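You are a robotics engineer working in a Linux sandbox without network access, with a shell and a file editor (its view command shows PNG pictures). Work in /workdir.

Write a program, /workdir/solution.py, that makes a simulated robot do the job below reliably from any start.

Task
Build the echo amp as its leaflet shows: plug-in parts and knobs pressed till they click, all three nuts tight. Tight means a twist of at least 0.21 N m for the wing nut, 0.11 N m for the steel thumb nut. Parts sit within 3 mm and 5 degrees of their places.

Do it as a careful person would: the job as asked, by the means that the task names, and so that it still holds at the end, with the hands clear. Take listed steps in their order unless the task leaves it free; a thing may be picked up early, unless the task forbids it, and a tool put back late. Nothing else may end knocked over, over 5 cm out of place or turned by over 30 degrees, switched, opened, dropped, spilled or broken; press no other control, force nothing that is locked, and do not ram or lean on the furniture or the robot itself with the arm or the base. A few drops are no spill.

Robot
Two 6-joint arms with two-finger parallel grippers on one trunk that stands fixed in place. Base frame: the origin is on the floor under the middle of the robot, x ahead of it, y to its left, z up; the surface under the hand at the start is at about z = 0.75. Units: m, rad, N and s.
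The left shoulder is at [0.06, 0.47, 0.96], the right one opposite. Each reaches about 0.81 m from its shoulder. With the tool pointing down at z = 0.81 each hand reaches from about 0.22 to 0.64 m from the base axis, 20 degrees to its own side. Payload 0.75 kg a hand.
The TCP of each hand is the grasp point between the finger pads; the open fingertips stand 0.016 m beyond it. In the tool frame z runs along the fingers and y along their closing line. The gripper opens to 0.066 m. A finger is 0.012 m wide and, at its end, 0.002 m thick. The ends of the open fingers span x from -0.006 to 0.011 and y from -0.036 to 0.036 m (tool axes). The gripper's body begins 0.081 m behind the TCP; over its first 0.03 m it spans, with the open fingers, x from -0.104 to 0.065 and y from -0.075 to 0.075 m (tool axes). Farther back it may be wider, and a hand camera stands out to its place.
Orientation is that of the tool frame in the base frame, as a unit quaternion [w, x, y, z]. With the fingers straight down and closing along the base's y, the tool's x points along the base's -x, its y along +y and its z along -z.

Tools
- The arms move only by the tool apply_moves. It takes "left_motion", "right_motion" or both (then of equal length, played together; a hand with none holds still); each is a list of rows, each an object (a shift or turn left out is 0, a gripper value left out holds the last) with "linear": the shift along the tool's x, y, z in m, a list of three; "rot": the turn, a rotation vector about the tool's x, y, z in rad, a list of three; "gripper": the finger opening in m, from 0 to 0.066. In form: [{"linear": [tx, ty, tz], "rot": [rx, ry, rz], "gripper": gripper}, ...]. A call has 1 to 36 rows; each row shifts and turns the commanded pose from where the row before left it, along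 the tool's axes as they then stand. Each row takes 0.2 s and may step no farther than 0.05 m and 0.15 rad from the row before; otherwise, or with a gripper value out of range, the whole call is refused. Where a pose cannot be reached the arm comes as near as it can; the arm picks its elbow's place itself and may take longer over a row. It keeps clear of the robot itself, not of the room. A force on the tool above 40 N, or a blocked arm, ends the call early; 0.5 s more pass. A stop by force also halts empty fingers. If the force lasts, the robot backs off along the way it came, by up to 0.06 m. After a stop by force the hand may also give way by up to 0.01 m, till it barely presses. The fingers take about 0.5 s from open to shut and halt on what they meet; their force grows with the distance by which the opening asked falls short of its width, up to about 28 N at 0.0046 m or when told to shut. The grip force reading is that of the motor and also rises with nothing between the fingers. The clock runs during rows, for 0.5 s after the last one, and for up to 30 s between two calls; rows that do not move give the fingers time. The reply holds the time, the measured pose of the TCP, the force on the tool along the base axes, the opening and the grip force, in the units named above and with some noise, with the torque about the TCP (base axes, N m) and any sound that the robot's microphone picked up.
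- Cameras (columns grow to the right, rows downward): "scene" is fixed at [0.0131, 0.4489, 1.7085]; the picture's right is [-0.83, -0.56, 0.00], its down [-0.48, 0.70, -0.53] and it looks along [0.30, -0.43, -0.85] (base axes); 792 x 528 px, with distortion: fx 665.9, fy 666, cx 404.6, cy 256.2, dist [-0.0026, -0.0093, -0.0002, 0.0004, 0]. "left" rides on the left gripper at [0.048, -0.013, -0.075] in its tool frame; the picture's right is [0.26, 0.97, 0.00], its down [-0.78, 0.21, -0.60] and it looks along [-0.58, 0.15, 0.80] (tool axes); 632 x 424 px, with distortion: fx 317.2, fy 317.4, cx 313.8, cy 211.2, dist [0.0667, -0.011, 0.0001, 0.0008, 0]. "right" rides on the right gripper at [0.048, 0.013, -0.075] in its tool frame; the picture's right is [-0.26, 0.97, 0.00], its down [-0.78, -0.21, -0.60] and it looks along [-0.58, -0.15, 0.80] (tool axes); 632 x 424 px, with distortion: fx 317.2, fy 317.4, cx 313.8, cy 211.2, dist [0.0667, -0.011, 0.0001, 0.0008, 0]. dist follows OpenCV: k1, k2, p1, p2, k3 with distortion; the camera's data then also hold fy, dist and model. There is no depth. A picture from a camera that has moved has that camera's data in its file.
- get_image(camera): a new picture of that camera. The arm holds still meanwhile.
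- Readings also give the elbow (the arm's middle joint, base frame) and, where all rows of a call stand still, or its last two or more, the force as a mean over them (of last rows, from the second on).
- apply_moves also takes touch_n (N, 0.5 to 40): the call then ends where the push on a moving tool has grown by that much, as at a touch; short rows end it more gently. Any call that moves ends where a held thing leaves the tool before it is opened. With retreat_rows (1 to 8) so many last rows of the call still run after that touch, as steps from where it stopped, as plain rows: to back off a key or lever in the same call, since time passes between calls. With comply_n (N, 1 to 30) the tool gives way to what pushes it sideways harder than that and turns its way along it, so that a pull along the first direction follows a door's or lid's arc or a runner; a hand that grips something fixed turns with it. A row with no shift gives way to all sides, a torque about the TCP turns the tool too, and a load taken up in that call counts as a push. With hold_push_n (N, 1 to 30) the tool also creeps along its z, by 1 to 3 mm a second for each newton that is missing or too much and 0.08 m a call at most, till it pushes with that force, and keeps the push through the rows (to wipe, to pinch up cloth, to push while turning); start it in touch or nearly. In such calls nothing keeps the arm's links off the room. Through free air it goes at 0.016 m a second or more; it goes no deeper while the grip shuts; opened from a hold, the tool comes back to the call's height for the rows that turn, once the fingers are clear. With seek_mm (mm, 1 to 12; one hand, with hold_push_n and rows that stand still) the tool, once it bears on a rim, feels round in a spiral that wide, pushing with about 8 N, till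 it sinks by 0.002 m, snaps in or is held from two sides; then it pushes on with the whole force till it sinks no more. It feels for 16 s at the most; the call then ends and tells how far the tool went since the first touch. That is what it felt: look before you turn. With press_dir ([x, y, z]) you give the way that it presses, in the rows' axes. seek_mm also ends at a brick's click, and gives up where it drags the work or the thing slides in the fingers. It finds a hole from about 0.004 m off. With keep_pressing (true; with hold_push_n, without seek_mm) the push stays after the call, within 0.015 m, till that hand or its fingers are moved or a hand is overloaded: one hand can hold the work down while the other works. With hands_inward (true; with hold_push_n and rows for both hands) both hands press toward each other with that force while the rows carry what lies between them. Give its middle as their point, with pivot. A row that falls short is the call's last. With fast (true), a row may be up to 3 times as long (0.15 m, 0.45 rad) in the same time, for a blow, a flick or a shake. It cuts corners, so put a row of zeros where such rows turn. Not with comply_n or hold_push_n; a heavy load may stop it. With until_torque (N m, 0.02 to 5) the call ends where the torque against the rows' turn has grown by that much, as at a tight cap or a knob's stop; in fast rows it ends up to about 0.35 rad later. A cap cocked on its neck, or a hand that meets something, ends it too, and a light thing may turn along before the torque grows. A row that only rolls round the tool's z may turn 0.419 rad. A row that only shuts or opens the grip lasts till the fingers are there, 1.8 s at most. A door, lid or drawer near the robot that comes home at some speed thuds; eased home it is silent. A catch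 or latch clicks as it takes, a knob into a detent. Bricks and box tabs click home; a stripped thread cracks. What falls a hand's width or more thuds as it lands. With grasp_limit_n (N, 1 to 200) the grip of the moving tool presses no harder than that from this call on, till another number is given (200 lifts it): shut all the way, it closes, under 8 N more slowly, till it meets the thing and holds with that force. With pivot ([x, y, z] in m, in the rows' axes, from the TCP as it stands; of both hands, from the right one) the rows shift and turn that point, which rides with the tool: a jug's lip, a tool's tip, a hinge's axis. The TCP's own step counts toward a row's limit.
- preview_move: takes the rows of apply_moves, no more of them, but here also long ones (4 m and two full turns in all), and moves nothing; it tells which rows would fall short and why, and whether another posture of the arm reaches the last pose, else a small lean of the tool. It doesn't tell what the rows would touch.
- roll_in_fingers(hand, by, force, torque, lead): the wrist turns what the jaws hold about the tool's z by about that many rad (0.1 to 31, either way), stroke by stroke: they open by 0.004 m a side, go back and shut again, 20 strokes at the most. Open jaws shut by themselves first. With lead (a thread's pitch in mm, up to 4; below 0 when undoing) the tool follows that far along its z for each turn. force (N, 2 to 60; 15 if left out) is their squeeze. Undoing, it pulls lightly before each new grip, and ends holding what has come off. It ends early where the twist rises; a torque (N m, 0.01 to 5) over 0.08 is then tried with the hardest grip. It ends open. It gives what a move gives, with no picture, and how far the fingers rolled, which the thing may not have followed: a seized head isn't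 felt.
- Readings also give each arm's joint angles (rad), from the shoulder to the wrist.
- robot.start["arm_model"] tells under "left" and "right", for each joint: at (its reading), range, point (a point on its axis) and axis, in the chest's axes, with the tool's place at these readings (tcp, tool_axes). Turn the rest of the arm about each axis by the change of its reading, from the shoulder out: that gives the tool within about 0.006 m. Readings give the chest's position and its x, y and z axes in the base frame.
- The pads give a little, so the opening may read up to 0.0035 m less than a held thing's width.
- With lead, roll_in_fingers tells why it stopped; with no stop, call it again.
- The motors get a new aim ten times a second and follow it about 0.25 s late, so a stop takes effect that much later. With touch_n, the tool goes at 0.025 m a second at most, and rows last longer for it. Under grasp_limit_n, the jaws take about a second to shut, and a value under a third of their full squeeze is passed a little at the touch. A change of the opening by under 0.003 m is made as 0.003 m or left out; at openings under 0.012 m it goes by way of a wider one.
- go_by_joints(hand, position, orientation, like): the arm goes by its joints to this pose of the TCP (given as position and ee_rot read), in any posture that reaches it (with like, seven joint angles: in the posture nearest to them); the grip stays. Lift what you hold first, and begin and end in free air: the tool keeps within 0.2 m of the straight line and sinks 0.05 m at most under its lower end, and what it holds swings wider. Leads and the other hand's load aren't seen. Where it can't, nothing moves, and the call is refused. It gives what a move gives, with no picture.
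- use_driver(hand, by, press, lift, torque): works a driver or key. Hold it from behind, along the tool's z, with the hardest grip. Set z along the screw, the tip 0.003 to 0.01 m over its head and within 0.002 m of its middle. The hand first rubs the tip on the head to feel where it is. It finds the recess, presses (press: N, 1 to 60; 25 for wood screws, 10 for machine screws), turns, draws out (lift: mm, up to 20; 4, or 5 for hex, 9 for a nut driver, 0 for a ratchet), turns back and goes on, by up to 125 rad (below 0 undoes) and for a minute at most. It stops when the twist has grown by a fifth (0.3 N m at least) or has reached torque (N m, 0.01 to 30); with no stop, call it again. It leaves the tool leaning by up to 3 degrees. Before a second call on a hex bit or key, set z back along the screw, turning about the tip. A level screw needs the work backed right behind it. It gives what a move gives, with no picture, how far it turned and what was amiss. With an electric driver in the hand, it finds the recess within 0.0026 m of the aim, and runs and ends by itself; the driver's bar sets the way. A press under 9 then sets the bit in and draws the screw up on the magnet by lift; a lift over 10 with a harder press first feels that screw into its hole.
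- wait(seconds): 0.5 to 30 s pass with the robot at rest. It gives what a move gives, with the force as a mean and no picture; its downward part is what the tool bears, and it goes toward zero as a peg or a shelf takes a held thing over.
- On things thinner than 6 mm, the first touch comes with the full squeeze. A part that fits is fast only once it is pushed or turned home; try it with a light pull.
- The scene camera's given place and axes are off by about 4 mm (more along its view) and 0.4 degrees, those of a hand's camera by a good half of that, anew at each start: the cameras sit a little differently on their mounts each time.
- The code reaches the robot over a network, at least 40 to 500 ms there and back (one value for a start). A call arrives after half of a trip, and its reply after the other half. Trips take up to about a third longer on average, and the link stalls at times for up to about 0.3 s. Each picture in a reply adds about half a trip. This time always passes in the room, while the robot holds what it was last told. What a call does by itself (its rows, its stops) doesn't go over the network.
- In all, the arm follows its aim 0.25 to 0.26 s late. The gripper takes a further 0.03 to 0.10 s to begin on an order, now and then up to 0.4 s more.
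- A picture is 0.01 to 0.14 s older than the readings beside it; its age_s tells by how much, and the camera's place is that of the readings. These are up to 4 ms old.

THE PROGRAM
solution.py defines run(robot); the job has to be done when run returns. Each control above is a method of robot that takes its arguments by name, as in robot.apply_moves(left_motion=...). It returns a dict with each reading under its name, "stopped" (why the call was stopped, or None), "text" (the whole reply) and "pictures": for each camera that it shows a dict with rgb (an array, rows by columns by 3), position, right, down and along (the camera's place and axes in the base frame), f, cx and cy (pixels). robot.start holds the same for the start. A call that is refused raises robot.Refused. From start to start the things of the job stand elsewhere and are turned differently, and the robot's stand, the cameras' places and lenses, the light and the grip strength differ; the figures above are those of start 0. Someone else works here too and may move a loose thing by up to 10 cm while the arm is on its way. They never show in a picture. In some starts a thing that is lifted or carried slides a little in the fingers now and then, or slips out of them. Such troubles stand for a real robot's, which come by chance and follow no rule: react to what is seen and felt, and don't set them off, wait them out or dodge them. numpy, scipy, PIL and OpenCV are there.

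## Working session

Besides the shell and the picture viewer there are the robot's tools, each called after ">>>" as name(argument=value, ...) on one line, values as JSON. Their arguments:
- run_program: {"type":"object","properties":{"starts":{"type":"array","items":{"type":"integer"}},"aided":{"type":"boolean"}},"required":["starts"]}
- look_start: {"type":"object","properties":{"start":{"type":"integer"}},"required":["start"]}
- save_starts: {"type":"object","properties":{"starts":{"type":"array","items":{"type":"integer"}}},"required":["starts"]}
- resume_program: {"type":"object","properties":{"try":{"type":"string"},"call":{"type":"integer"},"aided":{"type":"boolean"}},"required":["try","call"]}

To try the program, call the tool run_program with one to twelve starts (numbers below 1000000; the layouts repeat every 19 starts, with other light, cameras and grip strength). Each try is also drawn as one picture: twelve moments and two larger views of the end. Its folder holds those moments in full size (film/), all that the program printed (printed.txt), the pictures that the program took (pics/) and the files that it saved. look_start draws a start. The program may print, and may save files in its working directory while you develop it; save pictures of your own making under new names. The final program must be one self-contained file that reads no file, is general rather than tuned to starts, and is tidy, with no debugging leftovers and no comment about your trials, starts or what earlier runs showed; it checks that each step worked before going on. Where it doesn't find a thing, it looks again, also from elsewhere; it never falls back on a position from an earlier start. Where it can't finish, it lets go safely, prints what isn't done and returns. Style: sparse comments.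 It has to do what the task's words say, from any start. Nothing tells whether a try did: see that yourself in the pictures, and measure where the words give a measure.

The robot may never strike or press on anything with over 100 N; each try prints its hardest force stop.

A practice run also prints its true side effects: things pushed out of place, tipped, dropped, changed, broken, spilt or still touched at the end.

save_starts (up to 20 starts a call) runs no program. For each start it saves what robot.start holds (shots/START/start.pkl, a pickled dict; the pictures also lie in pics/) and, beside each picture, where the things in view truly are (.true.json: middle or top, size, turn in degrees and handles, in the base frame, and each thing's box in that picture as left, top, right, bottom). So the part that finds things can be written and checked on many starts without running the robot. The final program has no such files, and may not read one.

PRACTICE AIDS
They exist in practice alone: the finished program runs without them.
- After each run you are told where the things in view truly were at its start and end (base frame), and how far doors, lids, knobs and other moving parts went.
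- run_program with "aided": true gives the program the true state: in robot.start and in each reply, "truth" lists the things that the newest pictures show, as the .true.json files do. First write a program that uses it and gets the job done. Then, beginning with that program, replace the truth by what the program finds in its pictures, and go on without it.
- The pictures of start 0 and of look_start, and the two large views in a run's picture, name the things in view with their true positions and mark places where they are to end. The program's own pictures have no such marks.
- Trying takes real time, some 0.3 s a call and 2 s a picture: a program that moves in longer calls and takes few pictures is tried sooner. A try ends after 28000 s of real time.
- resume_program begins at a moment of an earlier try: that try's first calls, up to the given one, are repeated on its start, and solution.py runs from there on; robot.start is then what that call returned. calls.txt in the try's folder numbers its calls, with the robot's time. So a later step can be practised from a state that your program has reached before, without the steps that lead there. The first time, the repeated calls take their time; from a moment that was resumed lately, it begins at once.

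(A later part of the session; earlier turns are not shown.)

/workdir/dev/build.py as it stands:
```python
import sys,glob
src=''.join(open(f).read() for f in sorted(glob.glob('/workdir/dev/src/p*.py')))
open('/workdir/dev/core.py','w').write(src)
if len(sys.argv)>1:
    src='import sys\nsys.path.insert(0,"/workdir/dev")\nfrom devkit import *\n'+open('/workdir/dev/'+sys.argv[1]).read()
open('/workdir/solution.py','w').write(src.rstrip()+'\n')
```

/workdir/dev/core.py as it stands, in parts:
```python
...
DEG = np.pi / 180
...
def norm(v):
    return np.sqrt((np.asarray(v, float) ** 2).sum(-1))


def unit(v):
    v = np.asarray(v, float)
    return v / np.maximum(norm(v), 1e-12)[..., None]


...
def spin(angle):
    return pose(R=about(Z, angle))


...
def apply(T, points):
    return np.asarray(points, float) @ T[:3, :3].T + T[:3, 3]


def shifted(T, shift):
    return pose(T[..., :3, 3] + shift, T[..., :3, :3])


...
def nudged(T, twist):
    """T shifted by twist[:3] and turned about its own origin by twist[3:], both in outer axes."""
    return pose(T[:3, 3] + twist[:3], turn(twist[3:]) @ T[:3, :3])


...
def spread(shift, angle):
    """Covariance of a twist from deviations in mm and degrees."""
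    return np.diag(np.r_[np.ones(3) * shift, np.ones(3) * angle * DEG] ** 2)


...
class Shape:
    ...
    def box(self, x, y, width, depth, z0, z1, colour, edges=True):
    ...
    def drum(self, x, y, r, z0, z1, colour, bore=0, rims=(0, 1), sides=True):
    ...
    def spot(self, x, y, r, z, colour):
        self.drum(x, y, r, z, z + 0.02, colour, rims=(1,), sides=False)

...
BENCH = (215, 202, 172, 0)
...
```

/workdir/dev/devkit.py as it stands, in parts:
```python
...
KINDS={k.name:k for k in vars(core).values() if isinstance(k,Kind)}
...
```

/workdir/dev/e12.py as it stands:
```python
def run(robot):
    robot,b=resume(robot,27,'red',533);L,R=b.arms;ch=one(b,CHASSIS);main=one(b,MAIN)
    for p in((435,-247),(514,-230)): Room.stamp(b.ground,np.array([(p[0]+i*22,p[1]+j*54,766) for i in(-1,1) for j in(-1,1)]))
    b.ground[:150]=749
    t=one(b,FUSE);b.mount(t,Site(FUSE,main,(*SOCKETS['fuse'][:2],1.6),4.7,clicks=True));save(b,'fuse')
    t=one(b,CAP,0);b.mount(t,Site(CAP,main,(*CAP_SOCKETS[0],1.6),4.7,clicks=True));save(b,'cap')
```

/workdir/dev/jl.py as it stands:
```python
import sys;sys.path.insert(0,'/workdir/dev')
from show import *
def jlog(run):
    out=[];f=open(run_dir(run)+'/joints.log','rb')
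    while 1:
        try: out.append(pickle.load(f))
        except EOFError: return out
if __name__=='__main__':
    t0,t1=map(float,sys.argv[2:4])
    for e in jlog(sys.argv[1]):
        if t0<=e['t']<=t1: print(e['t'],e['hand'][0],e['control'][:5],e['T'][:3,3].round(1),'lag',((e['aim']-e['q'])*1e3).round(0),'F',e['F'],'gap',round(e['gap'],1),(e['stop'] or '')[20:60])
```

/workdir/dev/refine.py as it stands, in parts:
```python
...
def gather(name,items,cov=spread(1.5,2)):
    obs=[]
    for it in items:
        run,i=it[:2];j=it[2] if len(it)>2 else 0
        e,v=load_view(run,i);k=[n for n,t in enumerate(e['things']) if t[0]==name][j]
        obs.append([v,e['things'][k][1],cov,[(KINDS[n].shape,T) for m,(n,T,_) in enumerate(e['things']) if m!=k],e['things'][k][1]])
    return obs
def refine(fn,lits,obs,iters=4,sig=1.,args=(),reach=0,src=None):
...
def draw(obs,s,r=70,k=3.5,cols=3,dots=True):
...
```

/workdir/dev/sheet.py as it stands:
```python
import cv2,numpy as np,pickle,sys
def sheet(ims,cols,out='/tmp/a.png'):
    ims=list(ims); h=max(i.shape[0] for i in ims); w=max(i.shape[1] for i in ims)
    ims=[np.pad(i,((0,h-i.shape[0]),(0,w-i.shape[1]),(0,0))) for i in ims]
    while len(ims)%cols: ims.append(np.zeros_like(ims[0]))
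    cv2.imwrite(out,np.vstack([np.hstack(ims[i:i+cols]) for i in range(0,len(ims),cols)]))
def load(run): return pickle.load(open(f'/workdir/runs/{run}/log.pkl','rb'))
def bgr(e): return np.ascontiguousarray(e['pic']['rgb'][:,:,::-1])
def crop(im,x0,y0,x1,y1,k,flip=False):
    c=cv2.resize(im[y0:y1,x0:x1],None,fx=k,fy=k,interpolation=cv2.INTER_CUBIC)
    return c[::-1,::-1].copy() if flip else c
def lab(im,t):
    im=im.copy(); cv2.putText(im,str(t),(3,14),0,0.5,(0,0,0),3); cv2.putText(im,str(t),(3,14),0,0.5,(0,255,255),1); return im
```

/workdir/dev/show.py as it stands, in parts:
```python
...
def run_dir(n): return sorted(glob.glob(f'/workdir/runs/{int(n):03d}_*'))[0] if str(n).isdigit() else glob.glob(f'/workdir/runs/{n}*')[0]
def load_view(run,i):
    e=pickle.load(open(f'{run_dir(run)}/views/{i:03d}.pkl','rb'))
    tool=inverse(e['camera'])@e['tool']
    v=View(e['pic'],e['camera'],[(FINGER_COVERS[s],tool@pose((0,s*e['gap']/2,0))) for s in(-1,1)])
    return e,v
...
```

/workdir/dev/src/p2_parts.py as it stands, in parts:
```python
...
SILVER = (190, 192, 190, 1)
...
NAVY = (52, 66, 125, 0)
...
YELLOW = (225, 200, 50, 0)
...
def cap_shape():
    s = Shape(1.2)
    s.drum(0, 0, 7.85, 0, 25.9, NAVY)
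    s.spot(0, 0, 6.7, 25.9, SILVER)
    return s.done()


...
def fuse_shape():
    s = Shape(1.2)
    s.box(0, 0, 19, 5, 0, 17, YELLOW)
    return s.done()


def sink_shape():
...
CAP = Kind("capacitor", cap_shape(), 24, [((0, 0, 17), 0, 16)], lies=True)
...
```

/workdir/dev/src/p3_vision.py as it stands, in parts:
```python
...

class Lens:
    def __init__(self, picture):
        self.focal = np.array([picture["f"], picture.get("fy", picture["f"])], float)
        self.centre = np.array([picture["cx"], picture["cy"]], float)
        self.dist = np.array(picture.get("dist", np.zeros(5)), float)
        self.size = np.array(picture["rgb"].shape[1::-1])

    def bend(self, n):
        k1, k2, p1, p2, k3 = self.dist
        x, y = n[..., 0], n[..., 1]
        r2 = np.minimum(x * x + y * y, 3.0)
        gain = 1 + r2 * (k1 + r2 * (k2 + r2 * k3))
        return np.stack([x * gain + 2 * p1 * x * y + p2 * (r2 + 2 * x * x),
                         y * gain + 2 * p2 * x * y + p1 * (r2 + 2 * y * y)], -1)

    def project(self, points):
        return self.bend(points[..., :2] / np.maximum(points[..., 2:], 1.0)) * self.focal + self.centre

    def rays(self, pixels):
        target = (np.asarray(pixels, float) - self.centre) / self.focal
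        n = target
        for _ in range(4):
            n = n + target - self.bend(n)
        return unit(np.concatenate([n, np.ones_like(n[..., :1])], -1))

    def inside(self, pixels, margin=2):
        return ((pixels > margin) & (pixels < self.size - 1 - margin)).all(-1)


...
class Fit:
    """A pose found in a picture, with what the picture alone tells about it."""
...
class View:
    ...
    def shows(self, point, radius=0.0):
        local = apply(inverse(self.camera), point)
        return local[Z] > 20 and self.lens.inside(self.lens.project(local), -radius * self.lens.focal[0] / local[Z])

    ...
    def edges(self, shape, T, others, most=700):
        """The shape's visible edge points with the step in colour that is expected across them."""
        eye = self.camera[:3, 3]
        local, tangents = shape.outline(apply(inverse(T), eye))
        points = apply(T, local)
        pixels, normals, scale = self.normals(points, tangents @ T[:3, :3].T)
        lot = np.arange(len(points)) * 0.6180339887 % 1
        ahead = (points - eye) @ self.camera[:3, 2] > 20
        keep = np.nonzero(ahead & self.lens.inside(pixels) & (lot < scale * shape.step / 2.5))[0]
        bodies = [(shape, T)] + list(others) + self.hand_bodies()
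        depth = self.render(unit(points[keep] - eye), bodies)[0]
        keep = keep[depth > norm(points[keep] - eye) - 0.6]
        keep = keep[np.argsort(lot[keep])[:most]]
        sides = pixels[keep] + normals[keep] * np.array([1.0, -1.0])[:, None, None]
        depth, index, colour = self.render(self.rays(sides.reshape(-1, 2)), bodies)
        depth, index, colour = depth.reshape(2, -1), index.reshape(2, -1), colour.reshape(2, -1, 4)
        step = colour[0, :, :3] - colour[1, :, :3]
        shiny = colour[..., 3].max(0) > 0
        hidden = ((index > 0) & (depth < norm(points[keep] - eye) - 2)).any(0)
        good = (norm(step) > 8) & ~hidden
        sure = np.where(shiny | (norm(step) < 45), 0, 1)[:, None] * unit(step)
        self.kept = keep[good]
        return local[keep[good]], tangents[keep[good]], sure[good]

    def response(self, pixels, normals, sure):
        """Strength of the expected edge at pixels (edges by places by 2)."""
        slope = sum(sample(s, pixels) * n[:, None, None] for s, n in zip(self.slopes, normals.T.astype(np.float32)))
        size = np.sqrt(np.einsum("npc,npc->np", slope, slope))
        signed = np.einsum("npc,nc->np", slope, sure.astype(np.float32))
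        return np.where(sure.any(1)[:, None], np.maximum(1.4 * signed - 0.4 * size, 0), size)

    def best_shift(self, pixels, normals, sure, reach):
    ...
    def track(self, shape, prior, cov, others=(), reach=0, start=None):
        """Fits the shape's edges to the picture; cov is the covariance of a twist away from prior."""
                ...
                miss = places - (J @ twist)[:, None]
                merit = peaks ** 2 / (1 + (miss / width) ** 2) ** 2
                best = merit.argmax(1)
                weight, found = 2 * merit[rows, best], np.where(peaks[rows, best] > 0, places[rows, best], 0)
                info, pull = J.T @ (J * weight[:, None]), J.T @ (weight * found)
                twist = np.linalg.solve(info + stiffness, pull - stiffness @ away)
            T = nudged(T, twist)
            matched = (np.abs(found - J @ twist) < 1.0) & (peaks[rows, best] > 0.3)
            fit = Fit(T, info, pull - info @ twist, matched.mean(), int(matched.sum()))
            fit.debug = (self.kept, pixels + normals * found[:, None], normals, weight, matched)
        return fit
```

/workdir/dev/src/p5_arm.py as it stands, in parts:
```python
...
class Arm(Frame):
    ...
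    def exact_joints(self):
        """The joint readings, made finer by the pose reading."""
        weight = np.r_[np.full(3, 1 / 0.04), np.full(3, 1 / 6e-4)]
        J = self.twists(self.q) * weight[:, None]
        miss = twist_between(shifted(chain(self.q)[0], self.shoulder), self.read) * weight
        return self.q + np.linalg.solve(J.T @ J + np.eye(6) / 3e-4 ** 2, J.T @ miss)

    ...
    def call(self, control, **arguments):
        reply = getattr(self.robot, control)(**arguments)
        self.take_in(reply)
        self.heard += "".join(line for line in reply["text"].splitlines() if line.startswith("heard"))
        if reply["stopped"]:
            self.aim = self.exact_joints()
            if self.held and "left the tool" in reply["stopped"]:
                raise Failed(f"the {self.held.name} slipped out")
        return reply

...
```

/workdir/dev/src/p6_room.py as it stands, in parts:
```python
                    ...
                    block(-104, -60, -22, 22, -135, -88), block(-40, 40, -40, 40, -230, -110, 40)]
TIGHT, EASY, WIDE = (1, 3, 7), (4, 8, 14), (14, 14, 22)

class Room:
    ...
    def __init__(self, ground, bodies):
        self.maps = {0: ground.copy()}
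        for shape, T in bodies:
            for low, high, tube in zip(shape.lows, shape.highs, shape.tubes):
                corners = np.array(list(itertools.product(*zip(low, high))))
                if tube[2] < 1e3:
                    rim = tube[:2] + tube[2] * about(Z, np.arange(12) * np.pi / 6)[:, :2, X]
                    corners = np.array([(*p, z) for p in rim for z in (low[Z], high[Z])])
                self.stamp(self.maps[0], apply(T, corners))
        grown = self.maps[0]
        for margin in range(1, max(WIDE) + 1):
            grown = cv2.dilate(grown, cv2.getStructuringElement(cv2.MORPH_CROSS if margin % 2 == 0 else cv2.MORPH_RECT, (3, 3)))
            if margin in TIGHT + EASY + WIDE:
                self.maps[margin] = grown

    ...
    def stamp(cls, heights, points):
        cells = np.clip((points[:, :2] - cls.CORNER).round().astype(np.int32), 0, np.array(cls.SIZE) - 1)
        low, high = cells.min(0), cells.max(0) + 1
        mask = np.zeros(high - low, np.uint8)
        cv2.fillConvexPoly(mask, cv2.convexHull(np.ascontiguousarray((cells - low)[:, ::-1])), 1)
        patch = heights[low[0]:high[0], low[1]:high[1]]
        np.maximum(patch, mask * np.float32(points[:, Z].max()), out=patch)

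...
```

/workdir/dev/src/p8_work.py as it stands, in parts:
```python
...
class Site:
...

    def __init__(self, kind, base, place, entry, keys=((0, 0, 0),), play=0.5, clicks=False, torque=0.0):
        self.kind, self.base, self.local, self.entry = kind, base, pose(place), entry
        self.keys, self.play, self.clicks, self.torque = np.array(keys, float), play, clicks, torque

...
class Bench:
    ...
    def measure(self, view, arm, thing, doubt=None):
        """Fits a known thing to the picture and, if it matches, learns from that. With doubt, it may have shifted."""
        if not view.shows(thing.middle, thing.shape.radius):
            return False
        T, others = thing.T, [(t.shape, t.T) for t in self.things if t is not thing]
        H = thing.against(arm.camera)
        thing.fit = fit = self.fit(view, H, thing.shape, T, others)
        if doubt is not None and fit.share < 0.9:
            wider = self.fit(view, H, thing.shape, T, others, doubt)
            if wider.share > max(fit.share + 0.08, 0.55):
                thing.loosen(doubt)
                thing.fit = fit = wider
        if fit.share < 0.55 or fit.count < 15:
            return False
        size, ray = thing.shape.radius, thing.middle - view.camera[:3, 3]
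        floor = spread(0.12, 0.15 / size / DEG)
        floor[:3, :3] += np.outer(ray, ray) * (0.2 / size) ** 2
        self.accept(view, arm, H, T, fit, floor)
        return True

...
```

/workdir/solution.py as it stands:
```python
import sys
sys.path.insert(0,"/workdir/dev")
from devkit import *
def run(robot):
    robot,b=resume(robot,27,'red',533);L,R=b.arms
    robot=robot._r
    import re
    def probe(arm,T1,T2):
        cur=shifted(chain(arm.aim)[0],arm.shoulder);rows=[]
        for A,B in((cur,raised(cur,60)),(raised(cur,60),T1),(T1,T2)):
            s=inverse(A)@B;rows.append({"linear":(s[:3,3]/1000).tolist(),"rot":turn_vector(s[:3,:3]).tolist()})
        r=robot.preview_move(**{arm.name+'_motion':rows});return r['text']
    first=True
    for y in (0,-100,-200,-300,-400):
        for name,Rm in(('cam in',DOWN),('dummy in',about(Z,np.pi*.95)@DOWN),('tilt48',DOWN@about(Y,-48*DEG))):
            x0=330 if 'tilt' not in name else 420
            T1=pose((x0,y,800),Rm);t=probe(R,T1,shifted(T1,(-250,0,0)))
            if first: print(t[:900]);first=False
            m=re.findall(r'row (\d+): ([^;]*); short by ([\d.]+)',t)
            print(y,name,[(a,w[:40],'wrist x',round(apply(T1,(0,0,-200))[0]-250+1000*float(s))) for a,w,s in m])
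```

>>> resume_program(try="027_start0", call=533)

```text
start 0: the program ran to its end; ended at 693 s after 15 calls; force stops 0; side effects: none; picture: runs/029_start0/film.png
truly, at the start (base frame, m): amplifier chassis middle [0.466, -0.03, 0.786], turned -88.0 degrees; ring transformer middle [0.346, 0.15, 0.763], turned -51.0 degrees; clamp disc middle [0.307, -0.032, 0.754], turned -39.0 degrees; main board middle [0.513, -0.228, 0.764], turned -90.0 degrees; tone board middle [0.512, -0.314, 0.772], turned 0.0 degrees; amplifier hood middle [0.488, 0.214, 0.795], turned 89.0 degrees; wing nut middle [0.394, 0.392, 0.757], turned -120.0 degrees; capacitor middle [0.454, -0.504, 0.758], turned 93.0 degrees; capacitor middle [0.373, -0.202, 0.758], turned 28.0 degrees; heat sink middle [0.578, -0.266, 0.757], turned -21.0 degrees; relay middle [0.313, -0.348, 0.758], turned 6.0 degrees; blue player module middle [0.311, -0.207, 0.769], turned -108.0 degrees; red radio module middle [0.297, -0.25, 0.769], turned -108.0 degrees; flat fuse middle [0.597, -0.384, 0.753], turned 28.0 degrees; steel thumb nut middle [0.325, -0.513, 0.755], turned -107.0 degrees; steel thumb nut middle [0.387, -0.346, 0.755], turned -18.0 degrees
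truly, at the end (base frame, m): amplifier chassis middle [0.348, -0.014, 0.786], turned -88.0 degrees; ring transformer middle [0.376, 0.049, 0.77], turned -88.0 degrees; clamp disc middle [0.375, 0.049, 0.787], turned -18.0 degrees; main board middle [0.379, -0.047, 0.77], turned -88.0 degrees; tone board middle [0.303, -0.016, 0.802], turned -88.0 degrees; amplifier hood middle [0.488, 0.214, 0.795], turned 89.0 degrees; wing nut middle [0.376, 0.049, 0.798], turned -100.0 degrees; capacitor middle [0.373, -0.202, 0.758], turned 28.0 degrees; heat sink middle [0.578, -0.266, 0.757], turned -21.0 degrees; relay middle [0.395, -0.089, 0.777], turned -88.0 degrees; blue player module middle [0.369, -0.035, 0.784], turned -87.0 degrees; red radio module middle [0.37, -0.061, 0.784], turned -87.0 degrees; flat fuse middle [0.597, -0.384, 0.753], turned 28.0 degrees; steel thumb nut middle [0.325, -0.513, 0.755], turned -107.0 degrees; steel thumb nut middle [0.387, -0.346, 0.755], turned -18.0 degrees; amplifier knob middle [0.514, 0.354, 0.758], turned -56.0 degrees
right hand would fall short: row 2, 3 (row 2: joint 6 at its end (1 is at the shoulder); short by 0.097 m and 2.269 rad; no clear posture reaches the last pose from here)
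0 cam in [('2', 'joint 6 at its end (1 is at the shoulder', 'wrist x', 177)]
0 dummy in [('3', "the arm would meet the robot's body", 'wrist x', 204)]
0 tilt48 [('2', 'joint 6 at its end (1 is at the shoulder', 'wrist x', 113)]
-100 cam in [('2', 'joint 6 at its end (1 is at the shoulder', 'wrist x', 176)]
-100 dummy in [('3', "the arm would meet the robot's body", 'wrist x', 204)]
-100 tilt48 [('2', 'joint 6 at its end (1 is at the shoulder', 'wrist x', 109)]
-200 cam in [('2', 'joint 6 at its end (1 is at the shoulder', 'wrist x', 223)]
-200 dummy in [('3', "the arm would meet the robot's body", 'wrist x', 203)]
-200 tilt48 [('2', 'joint 6 at its end (1 is at the shoulder', 'wrist x', 148)]
-300 cam in [('2', 'joint 6 at its end (1 is at the shoulder', 'wrist x', 290)]
-300 dummy in [('3', "the arm would meet the robot's body", 'wrist x', 205)]
-300 tilt48 [('2', 'joint 6 at its end (1 is at the shoulder', 'wrist x', 204)]
-400 cam in [('2', 'joint 6 at its end (1 is at the shoulder', 'wrist x', 363)]
-400 dummy in [('3', "the arm would meet the robot's body", 'wrist x', 245)]
-400 tilt48 [('2', 'joint 6 at its end (1 is at the shoulder', 'wrist x', 271)]
```

```bash
cd /workdir/dev; python3 - <<'EOF'
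s=open('src/p5_arm.py').read()
s=s.replace('''        if reply["stopped"]:
            self.aim = self.exact_joints()
''','''        if "out of reach" in reply["text"]:
            reply = dict(reply, stopped="out of reach")
        if reply["stopped"]:
            self.aim = self.exact_joints()
''')
open('src/p5_arm.py','w').write(s)
s=open('src/p6_room.py').read()
s=s.replace('''        self.maps = {0: ground.copy()}
''','''        self.maps = {0: ground.copy()}
        for x, y0, y1 in TRUNK:
            self.stamp(self.maps[0], np.array([(0, y0, 1100), (x, y0, 1100), (x, y1, 1100), (0, y1, 1100)]))
''').replace('TIGHT, EASY, WIDE =','TRUNK = ((120, -600, 600), (155, -600, -340), (155, 340, 600))\nTIGHT, EASY, WIDE =')
open('src/p6_room.py','w').write(s)
s=open('src/p2_parts.py').read()
s=s.replace('''    s.box(0, 0, 19, 5, 0, 17, YELLOW)
''','''    s.box(0, 0, 19, 5, 0, 17, YELLOW)
    for i in (-1, 1):
        s.box(5 * i, 0, 3, 1.8, 17, 17.05, SILVER)
''')
open('src/p2_parts.py','w').write(s)
EOF
python3 build.py e12.py
```

```text
(no output)
```

>>> resume_program(try="027_start0", call=533)

```text
start 0: the program crashed; ended at 701 s after 7 calls; force stops 0; side effects: none; picture: runs/030_start0/film.png
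truly, at the start (base frame, m): amplifier chassis middle [0.466, -0.03, 0.786], turned -88.0 degrees; ring transformer middle [0.346, 0.15, 0.763], turned -51.0 degrees; clamp disc middle [0.307, -0.032, 0.754], turned -39.0 degrees; main board middle [0.513, -0.228, 0.764], turned -90.0 degrees; tone board middle [0.512, -0.314, 0.772], turned 0.0 degrees; amplifier hood middle [0.488, 0.214, 0.795], turned 89.0 degrees; wing nut middle [0.394, 0.392, 0.757], turned -120.0 degrees; capacitor middle [0.454, -0.504, 0.758], turned 93.0 degrees; capacitor middle [0.373, -0.202, 0.758], turned 28.0 degrees; heat sink middle [0.578, -0.266, 0.757], turned -21.0 degrees; relay middle [0.313, -0.348, 0.758], turned 6.0 degrees; blue player module middle [0.311, -0.207, 0.769], turned -108.0 degrees; red radio module middle [0.297, -0.25, 0.769], turned -108.0 degrees; flat fuse middle [0.597, -0.384, 0.753], turned 28.0 degrees; steel thumb nut middle [0.325, -0.513, 0.755], turned -107.0 degrees; steel thumb nut middle [0.387, -0.346, 0.755], turned -18.0 degrees
truly, at the end (base frame, m): amplifier chassis middle [0.348, -0.014, 0.786], turned -88.0 degrees; ring transformer middle [0.376, 0.049, 0.77], turned -88.0 degrees; clamp disc middle [0.375, 0.049, 0.787], turned -18.0 degrees; main board middle [0.379, -0.047, 0.77], turned -88.0 degrees; tone board middle [0.303, -0.016, 0.802], turned -88.0 degrees; amplifier hood middle [0.488, 0.214, 0.795], turned 89.0 degrees; wing nut middle [0.376, 0.049, 0.798], turned -100.0 degrees; capacitor middle [0.454, -0.504, 0.758], turned 93.0 degrees; capacitor middle [0.373, -0.202, 0.758], turned 28.0 degrees; heat sink middle [0.578, -0.266, 0.757], turned -21.0 degrees; relay middle [0.395, -0.089, 0.777], turned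 -88.0 degrees; blue player module middle [0.369, -0.035, 0.784], turned -87.0 degrees; red radio module middle [0.37, -0.061, 0.784], turned -87.0 degrees; flat fuse middle [0.597, -0.384, 0.753], turned 28.0 degrees; steel thumb nut middle [0.325, -0.513, 0.755], turned -107.0 degrees; steel thumb nut middle [0.387, -0.346, 0.755], turned -18.0 degrees
PLAN fuse right grip 9 19 tilt 0 at [ 594. -377.  753.] stop (array([ 520., -390.,  752.]), 90) 0.2s
  v0 r|fuse 0.66/71 0.3mm 0.1
  v1 r|fuse NO 0.54/49 0.0mm 0.0
Traceback (most recent call last):
  File "solution.py", line 8, in run
    t=one(b,FUSE);b.mount(t,Site(FUSE,main,(*SOCKETS['fuse'][:2],1.6),4.7,clicks=True));save(b,'fuse')
                  ~~~~~~~^^^^^^^^^^^^^^^^^^^^^^^^^^^^^^^^^^^^^^^^^^^^^^^^^^^^^^^^^^^^^^
  File "/workdir/dev/core.py", line 1458, in mount
    arm = self.fetch(thing, site)
  File "/workdir/dev/core.py", line 1377, in fetch
    self.take(arm, thing, thing.kind.grips[g], thing.kind.widths[g])
    ~~~~~~~~~^^^^^^^^^^^^^^^^^^^^^^^^^^^^^^^^^^^^^^^^^^^^^^^^^^^^^^^
  File "/workdir/dev/core.py", line 1275, in take
    check()
    ~~~~~^^
  File "/workdir/dev/core.py", line 1270, in check
    raise Failed(f"the {thing.name} is not where it was")
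core.Failed: the fuse is not where it was
```

```bash
cd /workdir/dev; cat > /tmp/t.py <<'EOF'
import sys;sys.path.insert(0,'/workdir/dev')
from refine import *
cov=np.diag(np.r_[1,1,.4,.5*DEG,.5*DEG,2*DEG]**2)
o=gather('fuse',[(30,0),(30,1),(28,2),(28,3),(28,5),(28,6)],cov)
s=refine('fuse_shape','19 5 17',o,4)
draw(o,s,50,5,3)
EOF
python3 /tmp/t.py
```

```text
fuse_shape share [0.73 0.67 0.75 0.82 0.87 0.93]
19->18.77 5->4.65 17->16.92
```

View /tmp/a.png

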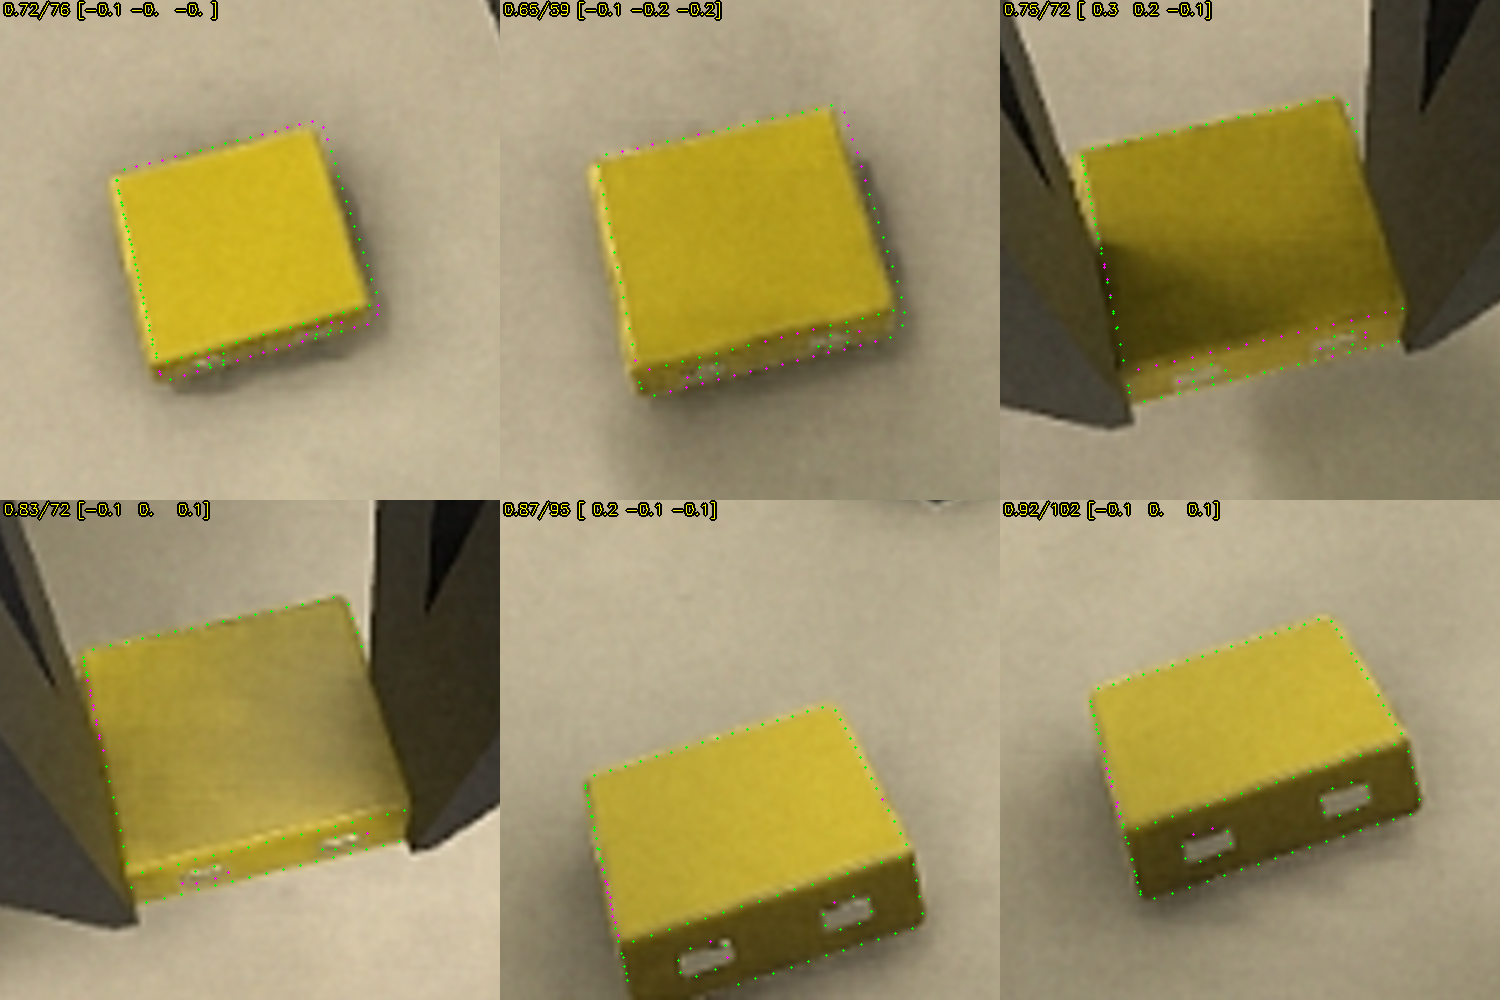

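```bash
cd /workdir/dev; cat > bench.py <<'EOF'
import sys;sys.path.insert(0,'/workdir/dev')
from show import *
import collections
def bench(runs,only=None,verbose=False):
    res=collections.defaultdict(list);rng=np.random.default_rng(0)
    for run in runs:
        for i in range(len(glob.glob(run_dir(run)+'/views/*'))):
            e,v=load_view(run,i);bodies=[(KINDS[n].shape,T) for n,T,_ in e['things']]
            for k,(n,T,par) in enumerate(e['things']):
                s=bodies[k][0];m=apply(T,s.middle)
                if n in('leaflet','rack') or (only and n not in only) or norm(m-e['tool'][:3,3])>70+s.radius or not v.shows(m,-s.radius*.3): continue
                cov=spread((1.5,1.5,.5),(.7,.7,3)) if s.radius<50 else spread(1,.5)
                fs=[v.track(s,nudged(T,np.r_[rng.normal(0,.5,2),0,0,0,0]),cov,bodies[:k]+bodies[k+1:],8) for _ in range(3)]
                if max(f.count for f in fs)<25: continue
                P=np.array([apply(f.T,s.middle) for f in fs]);res[n].append((np.mean([f.share for f in fs]),norm(P-P.mean(0)).mean(),run,i))
    for n,r in res.items():
        a=np.array(r);print(f'{n:18s} n={len(a)} share {a[:,0].mean():.3f} p10 {np.percentile(a[:,0],10):.2f} scatter {a[:,1].mean():.2f}',[(int(x[2]),int(x[3])) for x in a[a[:,0].argsort()[:3]]] if verbose else '')
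if __name__=='__main__': bench([19,20,24,25,26,27,28,30],verbose=True)
EOF
python3 build.py; time python3 bench.py; python3 - <<'EOF'
s=open('src/p3_vision.py').read()
s=s.replace('''        sure = np.where(shiny | (norm(step) < 45), 0, 1)[:, None] * unit(step)
''','''        sure = np.where(shiny | (norm(step) < 45), 0, norm(step) / (norm(step @ HUES) ** 2 + 1))[:, None] * (step @ HUES)
''')
s=s.replace('''        size = np.sqrt(np.einsum("npc,npc->np", slope, slope))
        signed = np.einsum("npc,nc->np", slope, sure.astype(np.float32))
        return np.where(sure.any(1)[:, None], np.maximum(1.4 * signed - 0.4 * size, 0), size)
''','''        hues = slope @ HUES
        size, hue_size = (np.sqrt(np.einsum("npc,npc->np", s, s)) for s in (slope, hues))
        signed = np.einsum("npc,nc->np", hues, sure.astype(np.float32))
        return np.where(sure.any(1)[:, None], np.maximum(1.4 * signed - 0.4 * hue_size * norm(sure)[:, None], 0), size)
''')
s=s.replace('''class Lens:''','''# Stresses differences of hue over those of brightness, which shadows make too.
HUES = np.float32(np.eye(3) - 0.67 * np.outer(unit(BENCH[:3]), unit(BENCH[:3])))


class Lens:''')
open('src/p3_vision.py','w').write(s)
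EOF
python3 build.py; python3 bench.py
```

```text
hood               n=4 share 0.953 p10 0.92 scatter 0.01 [(26, 24), (26, 26), (26, 25)]
chassis            n=49 share 0.931 p10 0.86 scatter 0.09 [(26, 1), (20, 3), (19, 31)]
clamp disc         n=47 share 0.817 p10 0.36 scatter 0.13 [(19, 36), (19, 38), (19, 39)]
ring transformer   n=43 share 0.917 p10 0.82 scatter 0.01 [(19, 15), (19, 13), (27, 10)]
knob               n=5 share 0.276 p10 0.24 scatter 0.12 [(26, 22), (20, 1), (19, 21)]
wing nut           n=28 share 0.787 p10 0.58 scatter 0.07 [(27, 4), (27, 7), (27, 5)]
main board         n=33 share 0.737 p10 0.66 scatter 0.08 [(27, 12), (27, 11), (24, 2)]
tone board         n=10 share 0.912 p10 0.84 scatter 0.06 [(24, 3), (24, 4), (24, 2)]
heat sink          n=1 share 0.808 p10 0.81 scatter 0.04 [(25, 1)]
relay              n=29 share 0.888 p10 0.64 scatter 0.09 [(25, 8), (27, 22), (25, 10)]
thumb nut          n=3 share 0.880 p10 0.84 scatter 0.02 [(25, 7), (26, 16), (26, 15)]
capacitor          n=9 share 0.763 p10 0.50 scatter 0.06 [(26, 13), (26, 12), (26, 14)]
blue module        n=33 share 0.735 p10 0.66 scatter 0.06 [(27, 24), (26, 10), (27, 11)]
red module         n=23 share 0.721 p10 0.58 scatter 0.25 [(27, 15), (27, 14), (27, 2)]
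fuse               n=11 share 0.741 p10 0.64 scatter 0.04 [(30, 1), (28, 1), (30, 0)]
hood               n=4 share 0.968 p10 0.95 scatter 0.01 [(26, 24), (26, 26), (26, 25)]
chassis            n=49 share 0.934 p10 0.86 scatter 0.09 [(26, 1), (20, 3), (19, 31)]
clamp disc         n=47 share 0.817 p10 0.36 scatter 0.13 [(19, 36), (19, 38), (19, 39)]
ring transformer   n=43 share 0.931 p10 0.86 scatter 0.01 [(27, 12), (27, 6), (19, 15)]
knob               n=5 share 0.282 p10 0.26 scatter 0.28 [(20, 1), (26, 22), (20, 2)]
wing nut           n=28 share 0.787 p10 0.58 scatter 0.07 [(27, 4), (27, 7), (27, 5)]
main board         n=33 share 0.770 p10 0.73 scatter 0.02 [(27, 11), (27, 12), (24, 2)]
tone board         n=10 share 0.903 p10 0.84 scatter 0.06 [(24, 3), (24, 4), (24, 2)]
heat sink          n=1 share 0.808 p10 0.81 scatter 0.04 [(25, 1)]
relay              n=29 share 0.881 p10 0.75 scatter 0.04 [(25, 8), (27, 22), (25, 10)]
thumb nut          n=3 share 0.880 p10 0.84 scatter 0.02 [(25, 7), (26, 16), (26, 15)]
capacitor          n=9 share 0.846 p10 0.66 scatter 0.04 [(26, 5), (26, 14), (26, 13)]
blue module        n=33 share 0.776 p10 0.68 scatter 0.06 [(27, 24), (27, 1), (27, 13)]
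red module         n=23 share 0.704 p10 0.42 scatter 0.13 [(27, 15), (27, 2), (27, 14)]
fuse               n=11 share 0.864 p10 0.81 scatter 0.03 [(28, 2), (28, 3), (30, 1)]
real	0m23.391s
user	0m23.269s
sys	0m0.195s
```

```bash
cd /workdir/dev; sed -i 's/s.box(0, 0, 19, 5, 0, 17, YELLOW)/s.box(0, 0, 18.8, 4.8, 0, 17, YELLOW)/; s/s.box(5 \* i, 0, 3, 1.8, 17, 17.05, SILVER)/s.box(5 * i, 0, 3.2, 1.7, 17, 17.05, SILVER)/' src/p2_parts.py; python3 build.py e12.py
```

```text
(no output)
```

>>> resume_program(try="027_start0", call=533)

```text
start 0: the program crashed; ended at 814 s after 107 calls; force stops 0; side effects: am can0 is still touched; picture: runs/031_start0/film.png
truly, at the start (base frame, m): amplifier chassis middle [0.466, -0.03, 0.786], turned -88.0 degrees; ring transformer middle [0.346, 0.15, 0.763], turned -51.0 degrees; clamp disc middle [0.307, -0.032, 0.754], turned -39.0 degrees; main board middle [0.513, -0.228, 0.764], turned -90.0 degrees; tone board middle [0.512, -0.314, 0.772], turned 0.0 degrees; amplifier hood middle [0.488, 0.214, 0.795], turned 89.0 degrees; wing nut middle [0.394, 0.392, 0.757], turned -120.0 degrees; capacitor middle [0.454, -0.504, 0.758], turned 93.0 degrees; capacitor middle [0.373, -0.202, 0.758], turned 28.0 degrees; heat sink middle [0.578, -0.266, 0.757], turned -21.0 degrees; relay middle [0.313, -0.348, 0.758], turned 6.0 degrees; blue player module middle [0.311, -0.207, 0.769], turned -108.0 degrees; red radio module middle [0.297, -0.25, 0.769], turned -108.0 degrees; flat fuse middle [0.597, -0.384, 0.753], turned 28.0 degrees; steel thumb nut middle [0.325, -0.513, 0.755], turned -107.0 degrees; steel thumb nut middle [0.387, -0.346, 0.755], turned -18.0 degrees
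truly, at the end (base frame, m): amplifier chassis middle [0.348, -0.014, 0.786], turned -88.0 degrees; ring transformer middle [0.376, 0.049, 0.77], turned -88.0 degrees; clamp disc middle [0.375, 0.049, 0.787], turned -18.0 degrees; main board middle [0.379, -0.048, 0.77], turned -88.0 degrees; tone board middle [0.303, -0.016, 0.802], turned -88.0 degrees; amplifier hood middle [0.488, 0.214, 0.795], turned 89.0 degrees; wing nut middle [0.376, 0.049, 0.798], turned -100.0 degrees; capacitor middle [0.432, -0.452, 0.779], turned 179.0 degrees; capacitor middle [0.373, -0.202, 0.758], turned 28.0 degrees; heat sink middle [0.578, -0.266, 0.757], turned -21.0 degrees; relay middle [0.394, -0.089, 0.777], turned -88.0 degrees; blue player module middle [0.369, -0.036, 0.784], turned -88.0 degrees; red radio module middle [0.37, -0.062, 0.784], turned -87.0 degrees; flat fuse middle [0.37, -0.087, 0.777], turned -89.0 degrees; steel thumb nut middle [0.325, -0.513, 0.755], turned -107.0 degrees; steel thumb nut middle [0.387, -0.346, 0.755], turned -18.0 degrees
PLAN fuse right grip 9 19 tilt 0 at [ 594. -377.  753.] stop (array([ 520., -390.,  752.]), 90) 0.3s
  v0 r|fuse 0.90/100 0.9mm 0.2
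  v1 r|fuse 0.88/99 0.4mm 0.1
  v2 r|fuse 0.72/65 1.1mm 0.4
  v3 r|fuse 0.86/75 1.1mm 6.7
  v4 r|fuse 0.91/96 2.2mm 0.5
PLAN fuse right grip 15 19 tilt 48 at [ 519. -388.  752.] stop (array([ 520., -390.,  750.]), 0) 0.2s
  v5 r|fuse 0.94/82 1.1mm 0.3
  v6 r|fuse 0.94/84 0.0mm 0.1
  v7 r|fuse 0.76/60 0.0mm 0.3
  v8 r|fuse 0.92/73 0.1mm 0.4
  v9 r|fuse 0.93/82 1.2mm 0.2
PLAN fuse right grip 16 5 tilt 0 at [ 521. -391.  750.] stop None 0.2s
  v10 r|fuse 0.83/75 0.7mm 0.1
  v11 r|fuse 0.74/71 0.1mm 0.0
  v12 r|fuse 0.84/43 0.2mm 0.3
  v13 r|chass 0.93/239 0.2mm 0.1|main  0.87/200 0.2mm 0.0|tone  0.94/100 0.2mm 0.1|fuse 0.80/41 0.2mm 0.4
  v14 r|chass 0.90/258 0.2mm 0.0|main  0.82/134 0.1mm 0.0|tone  0.93/52 0.1mm 0.0|fuse 0.82/42 0.7mm 2.8
   enter 0 4 [1.91 6.79] [0.67 1.15]
    #602 go_by_joints t=768.7 stop=None ['heard: snap']
   press 8 [ 6.1  7.9 14.7] [368.5 -83.1 792. ] heard: snap
   seat [ 0.64 -0.58]
  v15 r|main  0.83/284 0.2mm 0.0|fuse 0.86/72 1.5mm 4.5
   left [1.44 0.41]
SAVED fuse call 606 t 772.8
PLAN capacitor right grip 10 16 tilt 0 at [ 442. -506.  757.] stop (array([ 440., -440.,  758.]), 90) 0.1s
  v16 r|capac 0.95/84 0.2mm 0.1
  v17 r|capac 0.81/79 0.1mm 0.1
  v18 r|capac 0.60/59 0.6mm 2.7
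  v19 r|capac 0.60/59 0.3mm 0.3
  v20 r|capac 0.89/82 3.7mm 0.1
PLAN capacitor right grip 15 16 tilt 48 at [ 437. -440.  758.] stop (array([ 440., -440.,  750.]), 0) 0.1s
  v21 r|capac 0.83/90 0.4mm 0.3
  v22 r|capac 0.79/93 0.1mm 0.2
  v23 r|capac NO 0.53/54 0.0mm 0.0
Traceback (most recent call last):
  File "solution.py", line 9, in run
    t=one(b,CAP,0);b.mount(t,Site(CAP,main,(*CAP_SOCKETS[0],1.6),4.7,clicks=True));save(b,'cap')
                   ~~~~~~~^^^^^^^^^^^^^^^^^^^^^^^^^^^^^^^^^^^^^^^^^^^^^^^^^^^^^^^^
  File "/workdir/dev/core.py", line 1463, in mount
    arm = self.fetch(thing, site)
  File "/workdir/dev/core.py", line 1384, in fetch
    self.check_grip(arm)
    ~~~~~~~~~~~~~~~^^^^^
  File "/workdir/dev/core.py", line 1298, in check_grip
    raise Failed(f"the {thing.name} is not in the fingers as it was")
core.Failed: the capacitor is not in the fingers as it was
```

```bash
cd /workdir/dev; cat > /tmp/t.py <<'EOF'
import sys;sys.path.insert(0,'/workdir/dev')
from refine import *
cov=np.diag(np.r_[1,1,.4,.5*DEG,.5*DEG,2*DEG]**2)
o=gather('capacitor',[(31,i) for i in (17,18,19,20,21,22,23)],cov)
s=refine('cap_shape','7.85 25.9 6.7',o,4)
o2=gather('fuse',[(31,i) for i in (2,3,14,15)],cov)
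import sheet as S
draw([o[0],o[1],o[5],o[6]],CAP.shape,62,3,4);a=cv2.imread('/tmp/a.png')
draw(o2,FUSE.shape,62,3,4);cv2.imwrite('/tmp/a.png',np.vstack([a,cv2.imread('/tmp/a.png')]))
EOF
python3 /tmp/t.py; python3 jl.py 31 753 770
```

```text
cap_shape share [0.8  0.63 0.63 0.84 0.89 0.82 0.59]
7.85->7.86 25.9->25.69 6.7->6.94
756.0 r apply [367.4 -83.9 825.2] lag [ -3.   2.   1.  -1. -13.   0.] F [0.6 2.3 3.8] gap 4.0 
757.3 r go_by [370.1 -80.7 825. ] lag [ -0.  -9. -12.  -2.  -3.   0.] F [ -8.2 -10.4   1.9] gap 4.0 
758.2 r go_by [369.4 -83.5 800.1] lag [-2. -4. -1.  5. -2. -3.] F [-0.6  2.1  3.5] gap 4.0 
759.5 r go_by [367.3 -83.  810.8] lag [  1. -37. -12.  -6.  -0.   4.] F [ 0.8  0.5 -7.3] gap 4.0 
760.5 r go_by [369.6 -82.9 800. ] lag [-1. -4. -2.  4.  1. -3.] F [2.3 3.2 3.8] gap 4.0 
761.4 r go_by [367.5 -83.6 810.9] lag [  2. -36. -16.  -5.   4.   0.] F [ 0.9  0.7 -6.7] gap 4.0 
762.3 r go_by [369.1 -84.  799.8] lag [-1. -7.  0.  5. -6. -3.] F [-0.4 -0.7  3.5] gap 4.0 
763.3 r go_by [367.3 -82.9 810.8] lag [  0. -37. -14.  -2.   3.   2.] F [ 0.  -0.2 -6.6] gap 4.0 
764.2 r go_by [369.9 -82.5 800.9] lag [-0. -4. -1.  3.  1. -1.] F [2.2 1.6 3.1] gap 4.0 
765.1 r go_by [366.9 -83.5 810.9] lag [  3. -34. -18.  -8.   9.  10.] F [ 0.4  0.3 -7.3] gap 4.0 
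766.1 r go_by [367.9 -84.7 799.4] lag [-0. -7. -0.  2. -9. -3.] F [-2.4 -1.6  2.9] gap 4.0 
767.0 r go_by [368.4 -83.3 793.8] lag [ 0. -7.  3. -1. -8. -2.] F [0.9 1.2 4.1] gap 4.0 
767.8 r go_by [368.6 -83.  793.3] lag [ 0. -4.  3. -2. -9. -1.] F [-1.1  0.7  7.4] gap 4.0 
768.7 r go_by [368.5 -83.1 792. ] lag [ 1. 11. 17.  3. -1.  3.] F [ 6.1  7.9 14.7] gap 4.0 
769.6 r go_by [368.5 -83.1 792.1] lag [ 1. -4. -2. -3. -0.  2.] F [2.1 2.9 5.5] gap 4.0 
```

View /tmp/a.png

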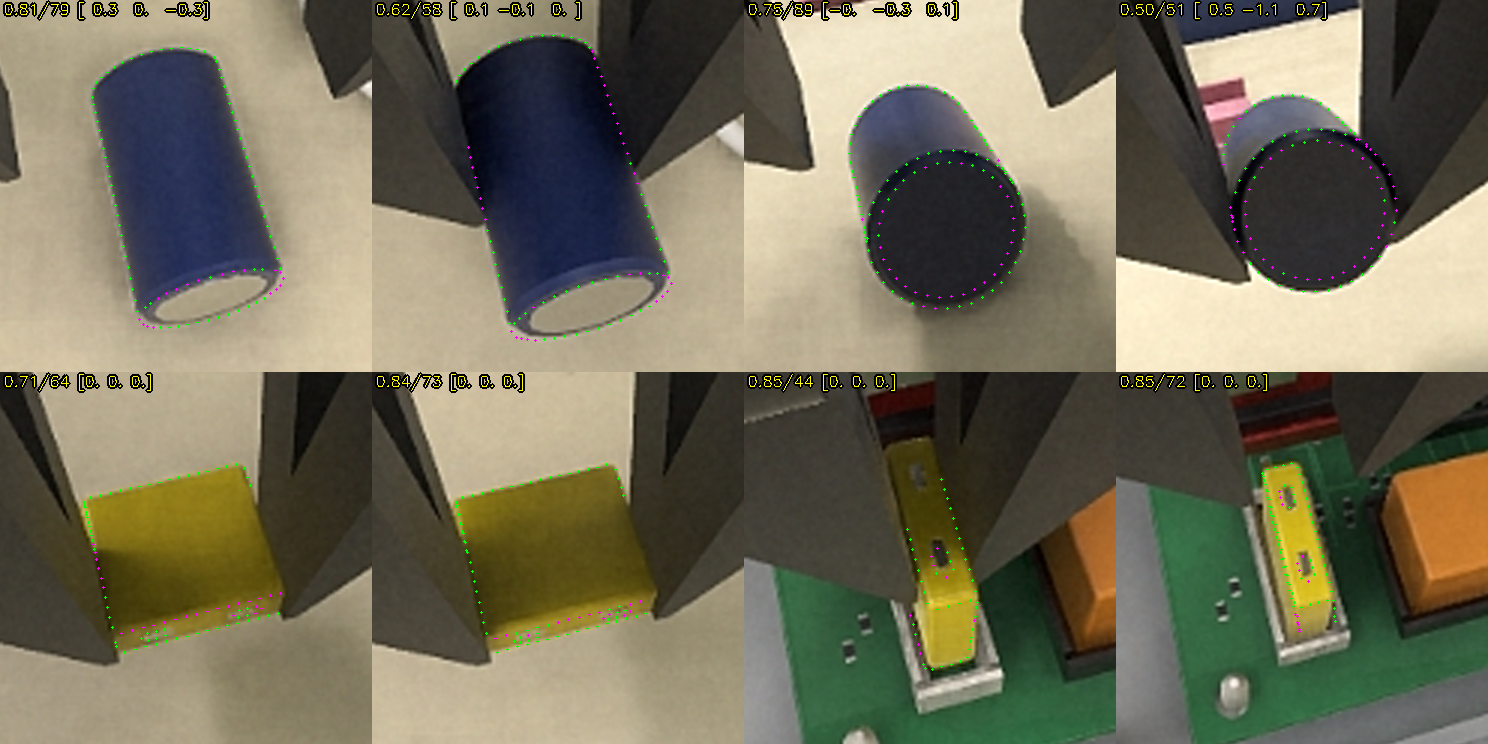

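```bash
cd /workdir/dev; cat > /tmp/t.py <<'EOF'
import sys;sys.path.insert(0,'/workdir/dev')
from jl import *
np.set_printoptions(precision=0,suppress=True,linewidth=170)
rows=[]
for run in (19,20,24,25,27,28,31):
    J=jlog(run)
    for a,c in zip(J,J[1:]):
        dz=c['T'][2,3]-a['T'][2,3]
        if a['control']==c['control']=='go_by_joints' and abs(c['aim'][5]-a['aim'][5]+.05)<.03 and -16<dz<-8 and abs(c['F'][2])<7:
            rows.append(np.r_[run,c['t'],(c['aim']-a['aim'])*1e3,(c['q']-a['q'])*1e3,(c['aim']-c['q'])*1e3])
R=np.array(rows);print(len(R))
for r in R[(R[:,0]==31)&(R[:,1]>756)&(R[:,1]<768)]: print(r)
for j in range(6):
    m=np.abs(R[:,2+j]);out=[]
    for lo,hi in((0,15),(15,25),(25,35),(35,45),(45,60),(60,200)):
        k=(m>=lo)&(m<hi)
        if k.sum()>3: l=R[k,14+j]*np.sign(R[k,2+j]);out.append(f'{lo}-{hi}: n={k.sum()} {l.mean():.1f}+-{l.std():.1f}')
    print(j,out)
EOF
python3 /tmp/t.py
```

```text
51
[ 31. 760. -25.  49.  18.  63. -37. -56. -23.  16.   8.  53. -38. -49.  -1.  -4.  -2.   4.   1.  -3.]
[ 31. 762. -25.  49.  18.  63. -37. -56. -22.  19.   2.  53. -27. -53.  -1.  -7.   0.   5.  -6.  -3.]
[ 31. 764. -25.  49.  18.  63. -37. -56. -25.  15.   5.  58. -35. -53.  -0.  -4.  -1.   3.   1.  -1.]
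[ 31. 766. -25.  49.  18.  63. -37. -56. -22.  21.  -0.  53. -19. -42.  -0.  -7.  -0.   2.  -9.  -3.]
0 ['15-25: n=51 1.7+-1.3']
1 ['35-45: n=5 -4.5+-1.6', '45-60: n=31 -5.6+-2.3', '60-200: n=15 -2.0+-1.4']
2 ['0-15: n=27 0.2+-2.0', '15-25: n=13 0.0+-2.9', '25-35: n=10 -2.1+-3.6']
3 ['35-45: n=12 2.5+-3.1', '45-60: n=6 4.3+-2.3', '60-200: n=33 5.2+-2.5']
4 ['25-35: n=11 3.7+-3.9', '35-45: n=25 2.9+-3.3', '45-60: n=14 4.1+-3.4']
5 ['45-60: n=48 3.4+-3.2']
```

```bash
cd /workdir/dev; python3 - <<'EOF'
s=open('src/p2_parts.py').read()
s=s.replace('''    s.drum(0, 0, 7.85, 0, 25.9, NAVY)
    s.spot(0, 0, 6.7, 25.9, SILVER)''','''    s.drum(0, 0, 7.85, 0.4, 25.5, NAVY)
    s.drum(0, 0, 6.6, 0, 25.9, NAVY, rims=(), sides=False)
    s.spot(0, 0, 6.5, 26, SILVER)''')
open('src/p2_parts.py','w').write(s)
s=open('src/p3_vision.py').read()
s=s.replace('''        shiny = colour[..., 3].max(0) > 0
''','''        shiny = (colour[..., 3].max(0) > 0) | ((index > len(others)).any(0) & (norm(step) < 110))
''')
s=s.replace('''            fit = Fit(T, info, pull - info @ twist, matched.mean(), int(matched.sum()))
''','''            share = np.average(matched, weights=np.where(sure.any(1), 1, 0.4))
            fit = Fit(T, info, pull - info @ twist, share, int(matched.sum()))
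''')
open('src/p3_vision.py','w').write(s)
s=open('src/p8_work.py').read()
s=s.replace("if fit.share < 0.55 or fit.count < 15:","if fit.share < (0.4 if thing is arm.held else 0.55) or fit.count < 15:")
s=s.replace("play=0.5, clicks","play=0.6, clicks")
open('src/p8_work.py','w').write(s)
EOF
python3 build.py; cat > /tmp/t.py <<'EOF'
import sys;sys.path.insert(0,'/workdir/dev')
from refine import *
cov=np.diag(np.r_[1,1,.4,.5*DEG,.5*DEG,2*DEG]**2)
o=gather('capacitor',[(31,i) for i in (16,17,18,19,20,21,22,23)]+[(26,19),(26,20),(26,21)],cov)
s=refine('cap_shape','7.85 0.4 25.5 6.5',o,4)
e,v=load_view(26,13);T=[t for n,t,_ in e['things'] if n=='capacitor'][1]
for y in range(0,360,15):
    m=apply(T,CAP.shape.middle);T2=spin(y*DEG)@CAP.rests[1];T2=shifted(T2,np.r_[(m-apply(T2,CAP.shape.middle))[:2],750]);f=v.track(CAP.shape,T2,spread((2,2,.3),(.3,.3,8)),[],8)
    if f.share>.7: print(y,round(f.share,2),f.count,f.T[:3,2].round(2),f.T[:3,3])
EOF
python3 /tmp/t.py
```

```text
cap_shape share [0.97 0.88 0.81 0.87 0.95 0.9  0.88 0.82 1.   0.97 0.96]
7.85->7.81 0.4->0.47 25.5->25.84 6.5->6.80
15 0.98 89 [ 0.25 -0.97  0.  ] [ 369.88 -188.81  757.72]
30 0.87 76 [ 0.26 -0.97  0.  ] [ 369.71 -188.91  757.8 ]
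195 0.96 67 [-0.25  0.97 -0.  ] [ 376.36 -213.75  757.64]
210 0.77 53 [-0.27  0.96 -0.  ] [ 376.64 -213.73  757.75]
```

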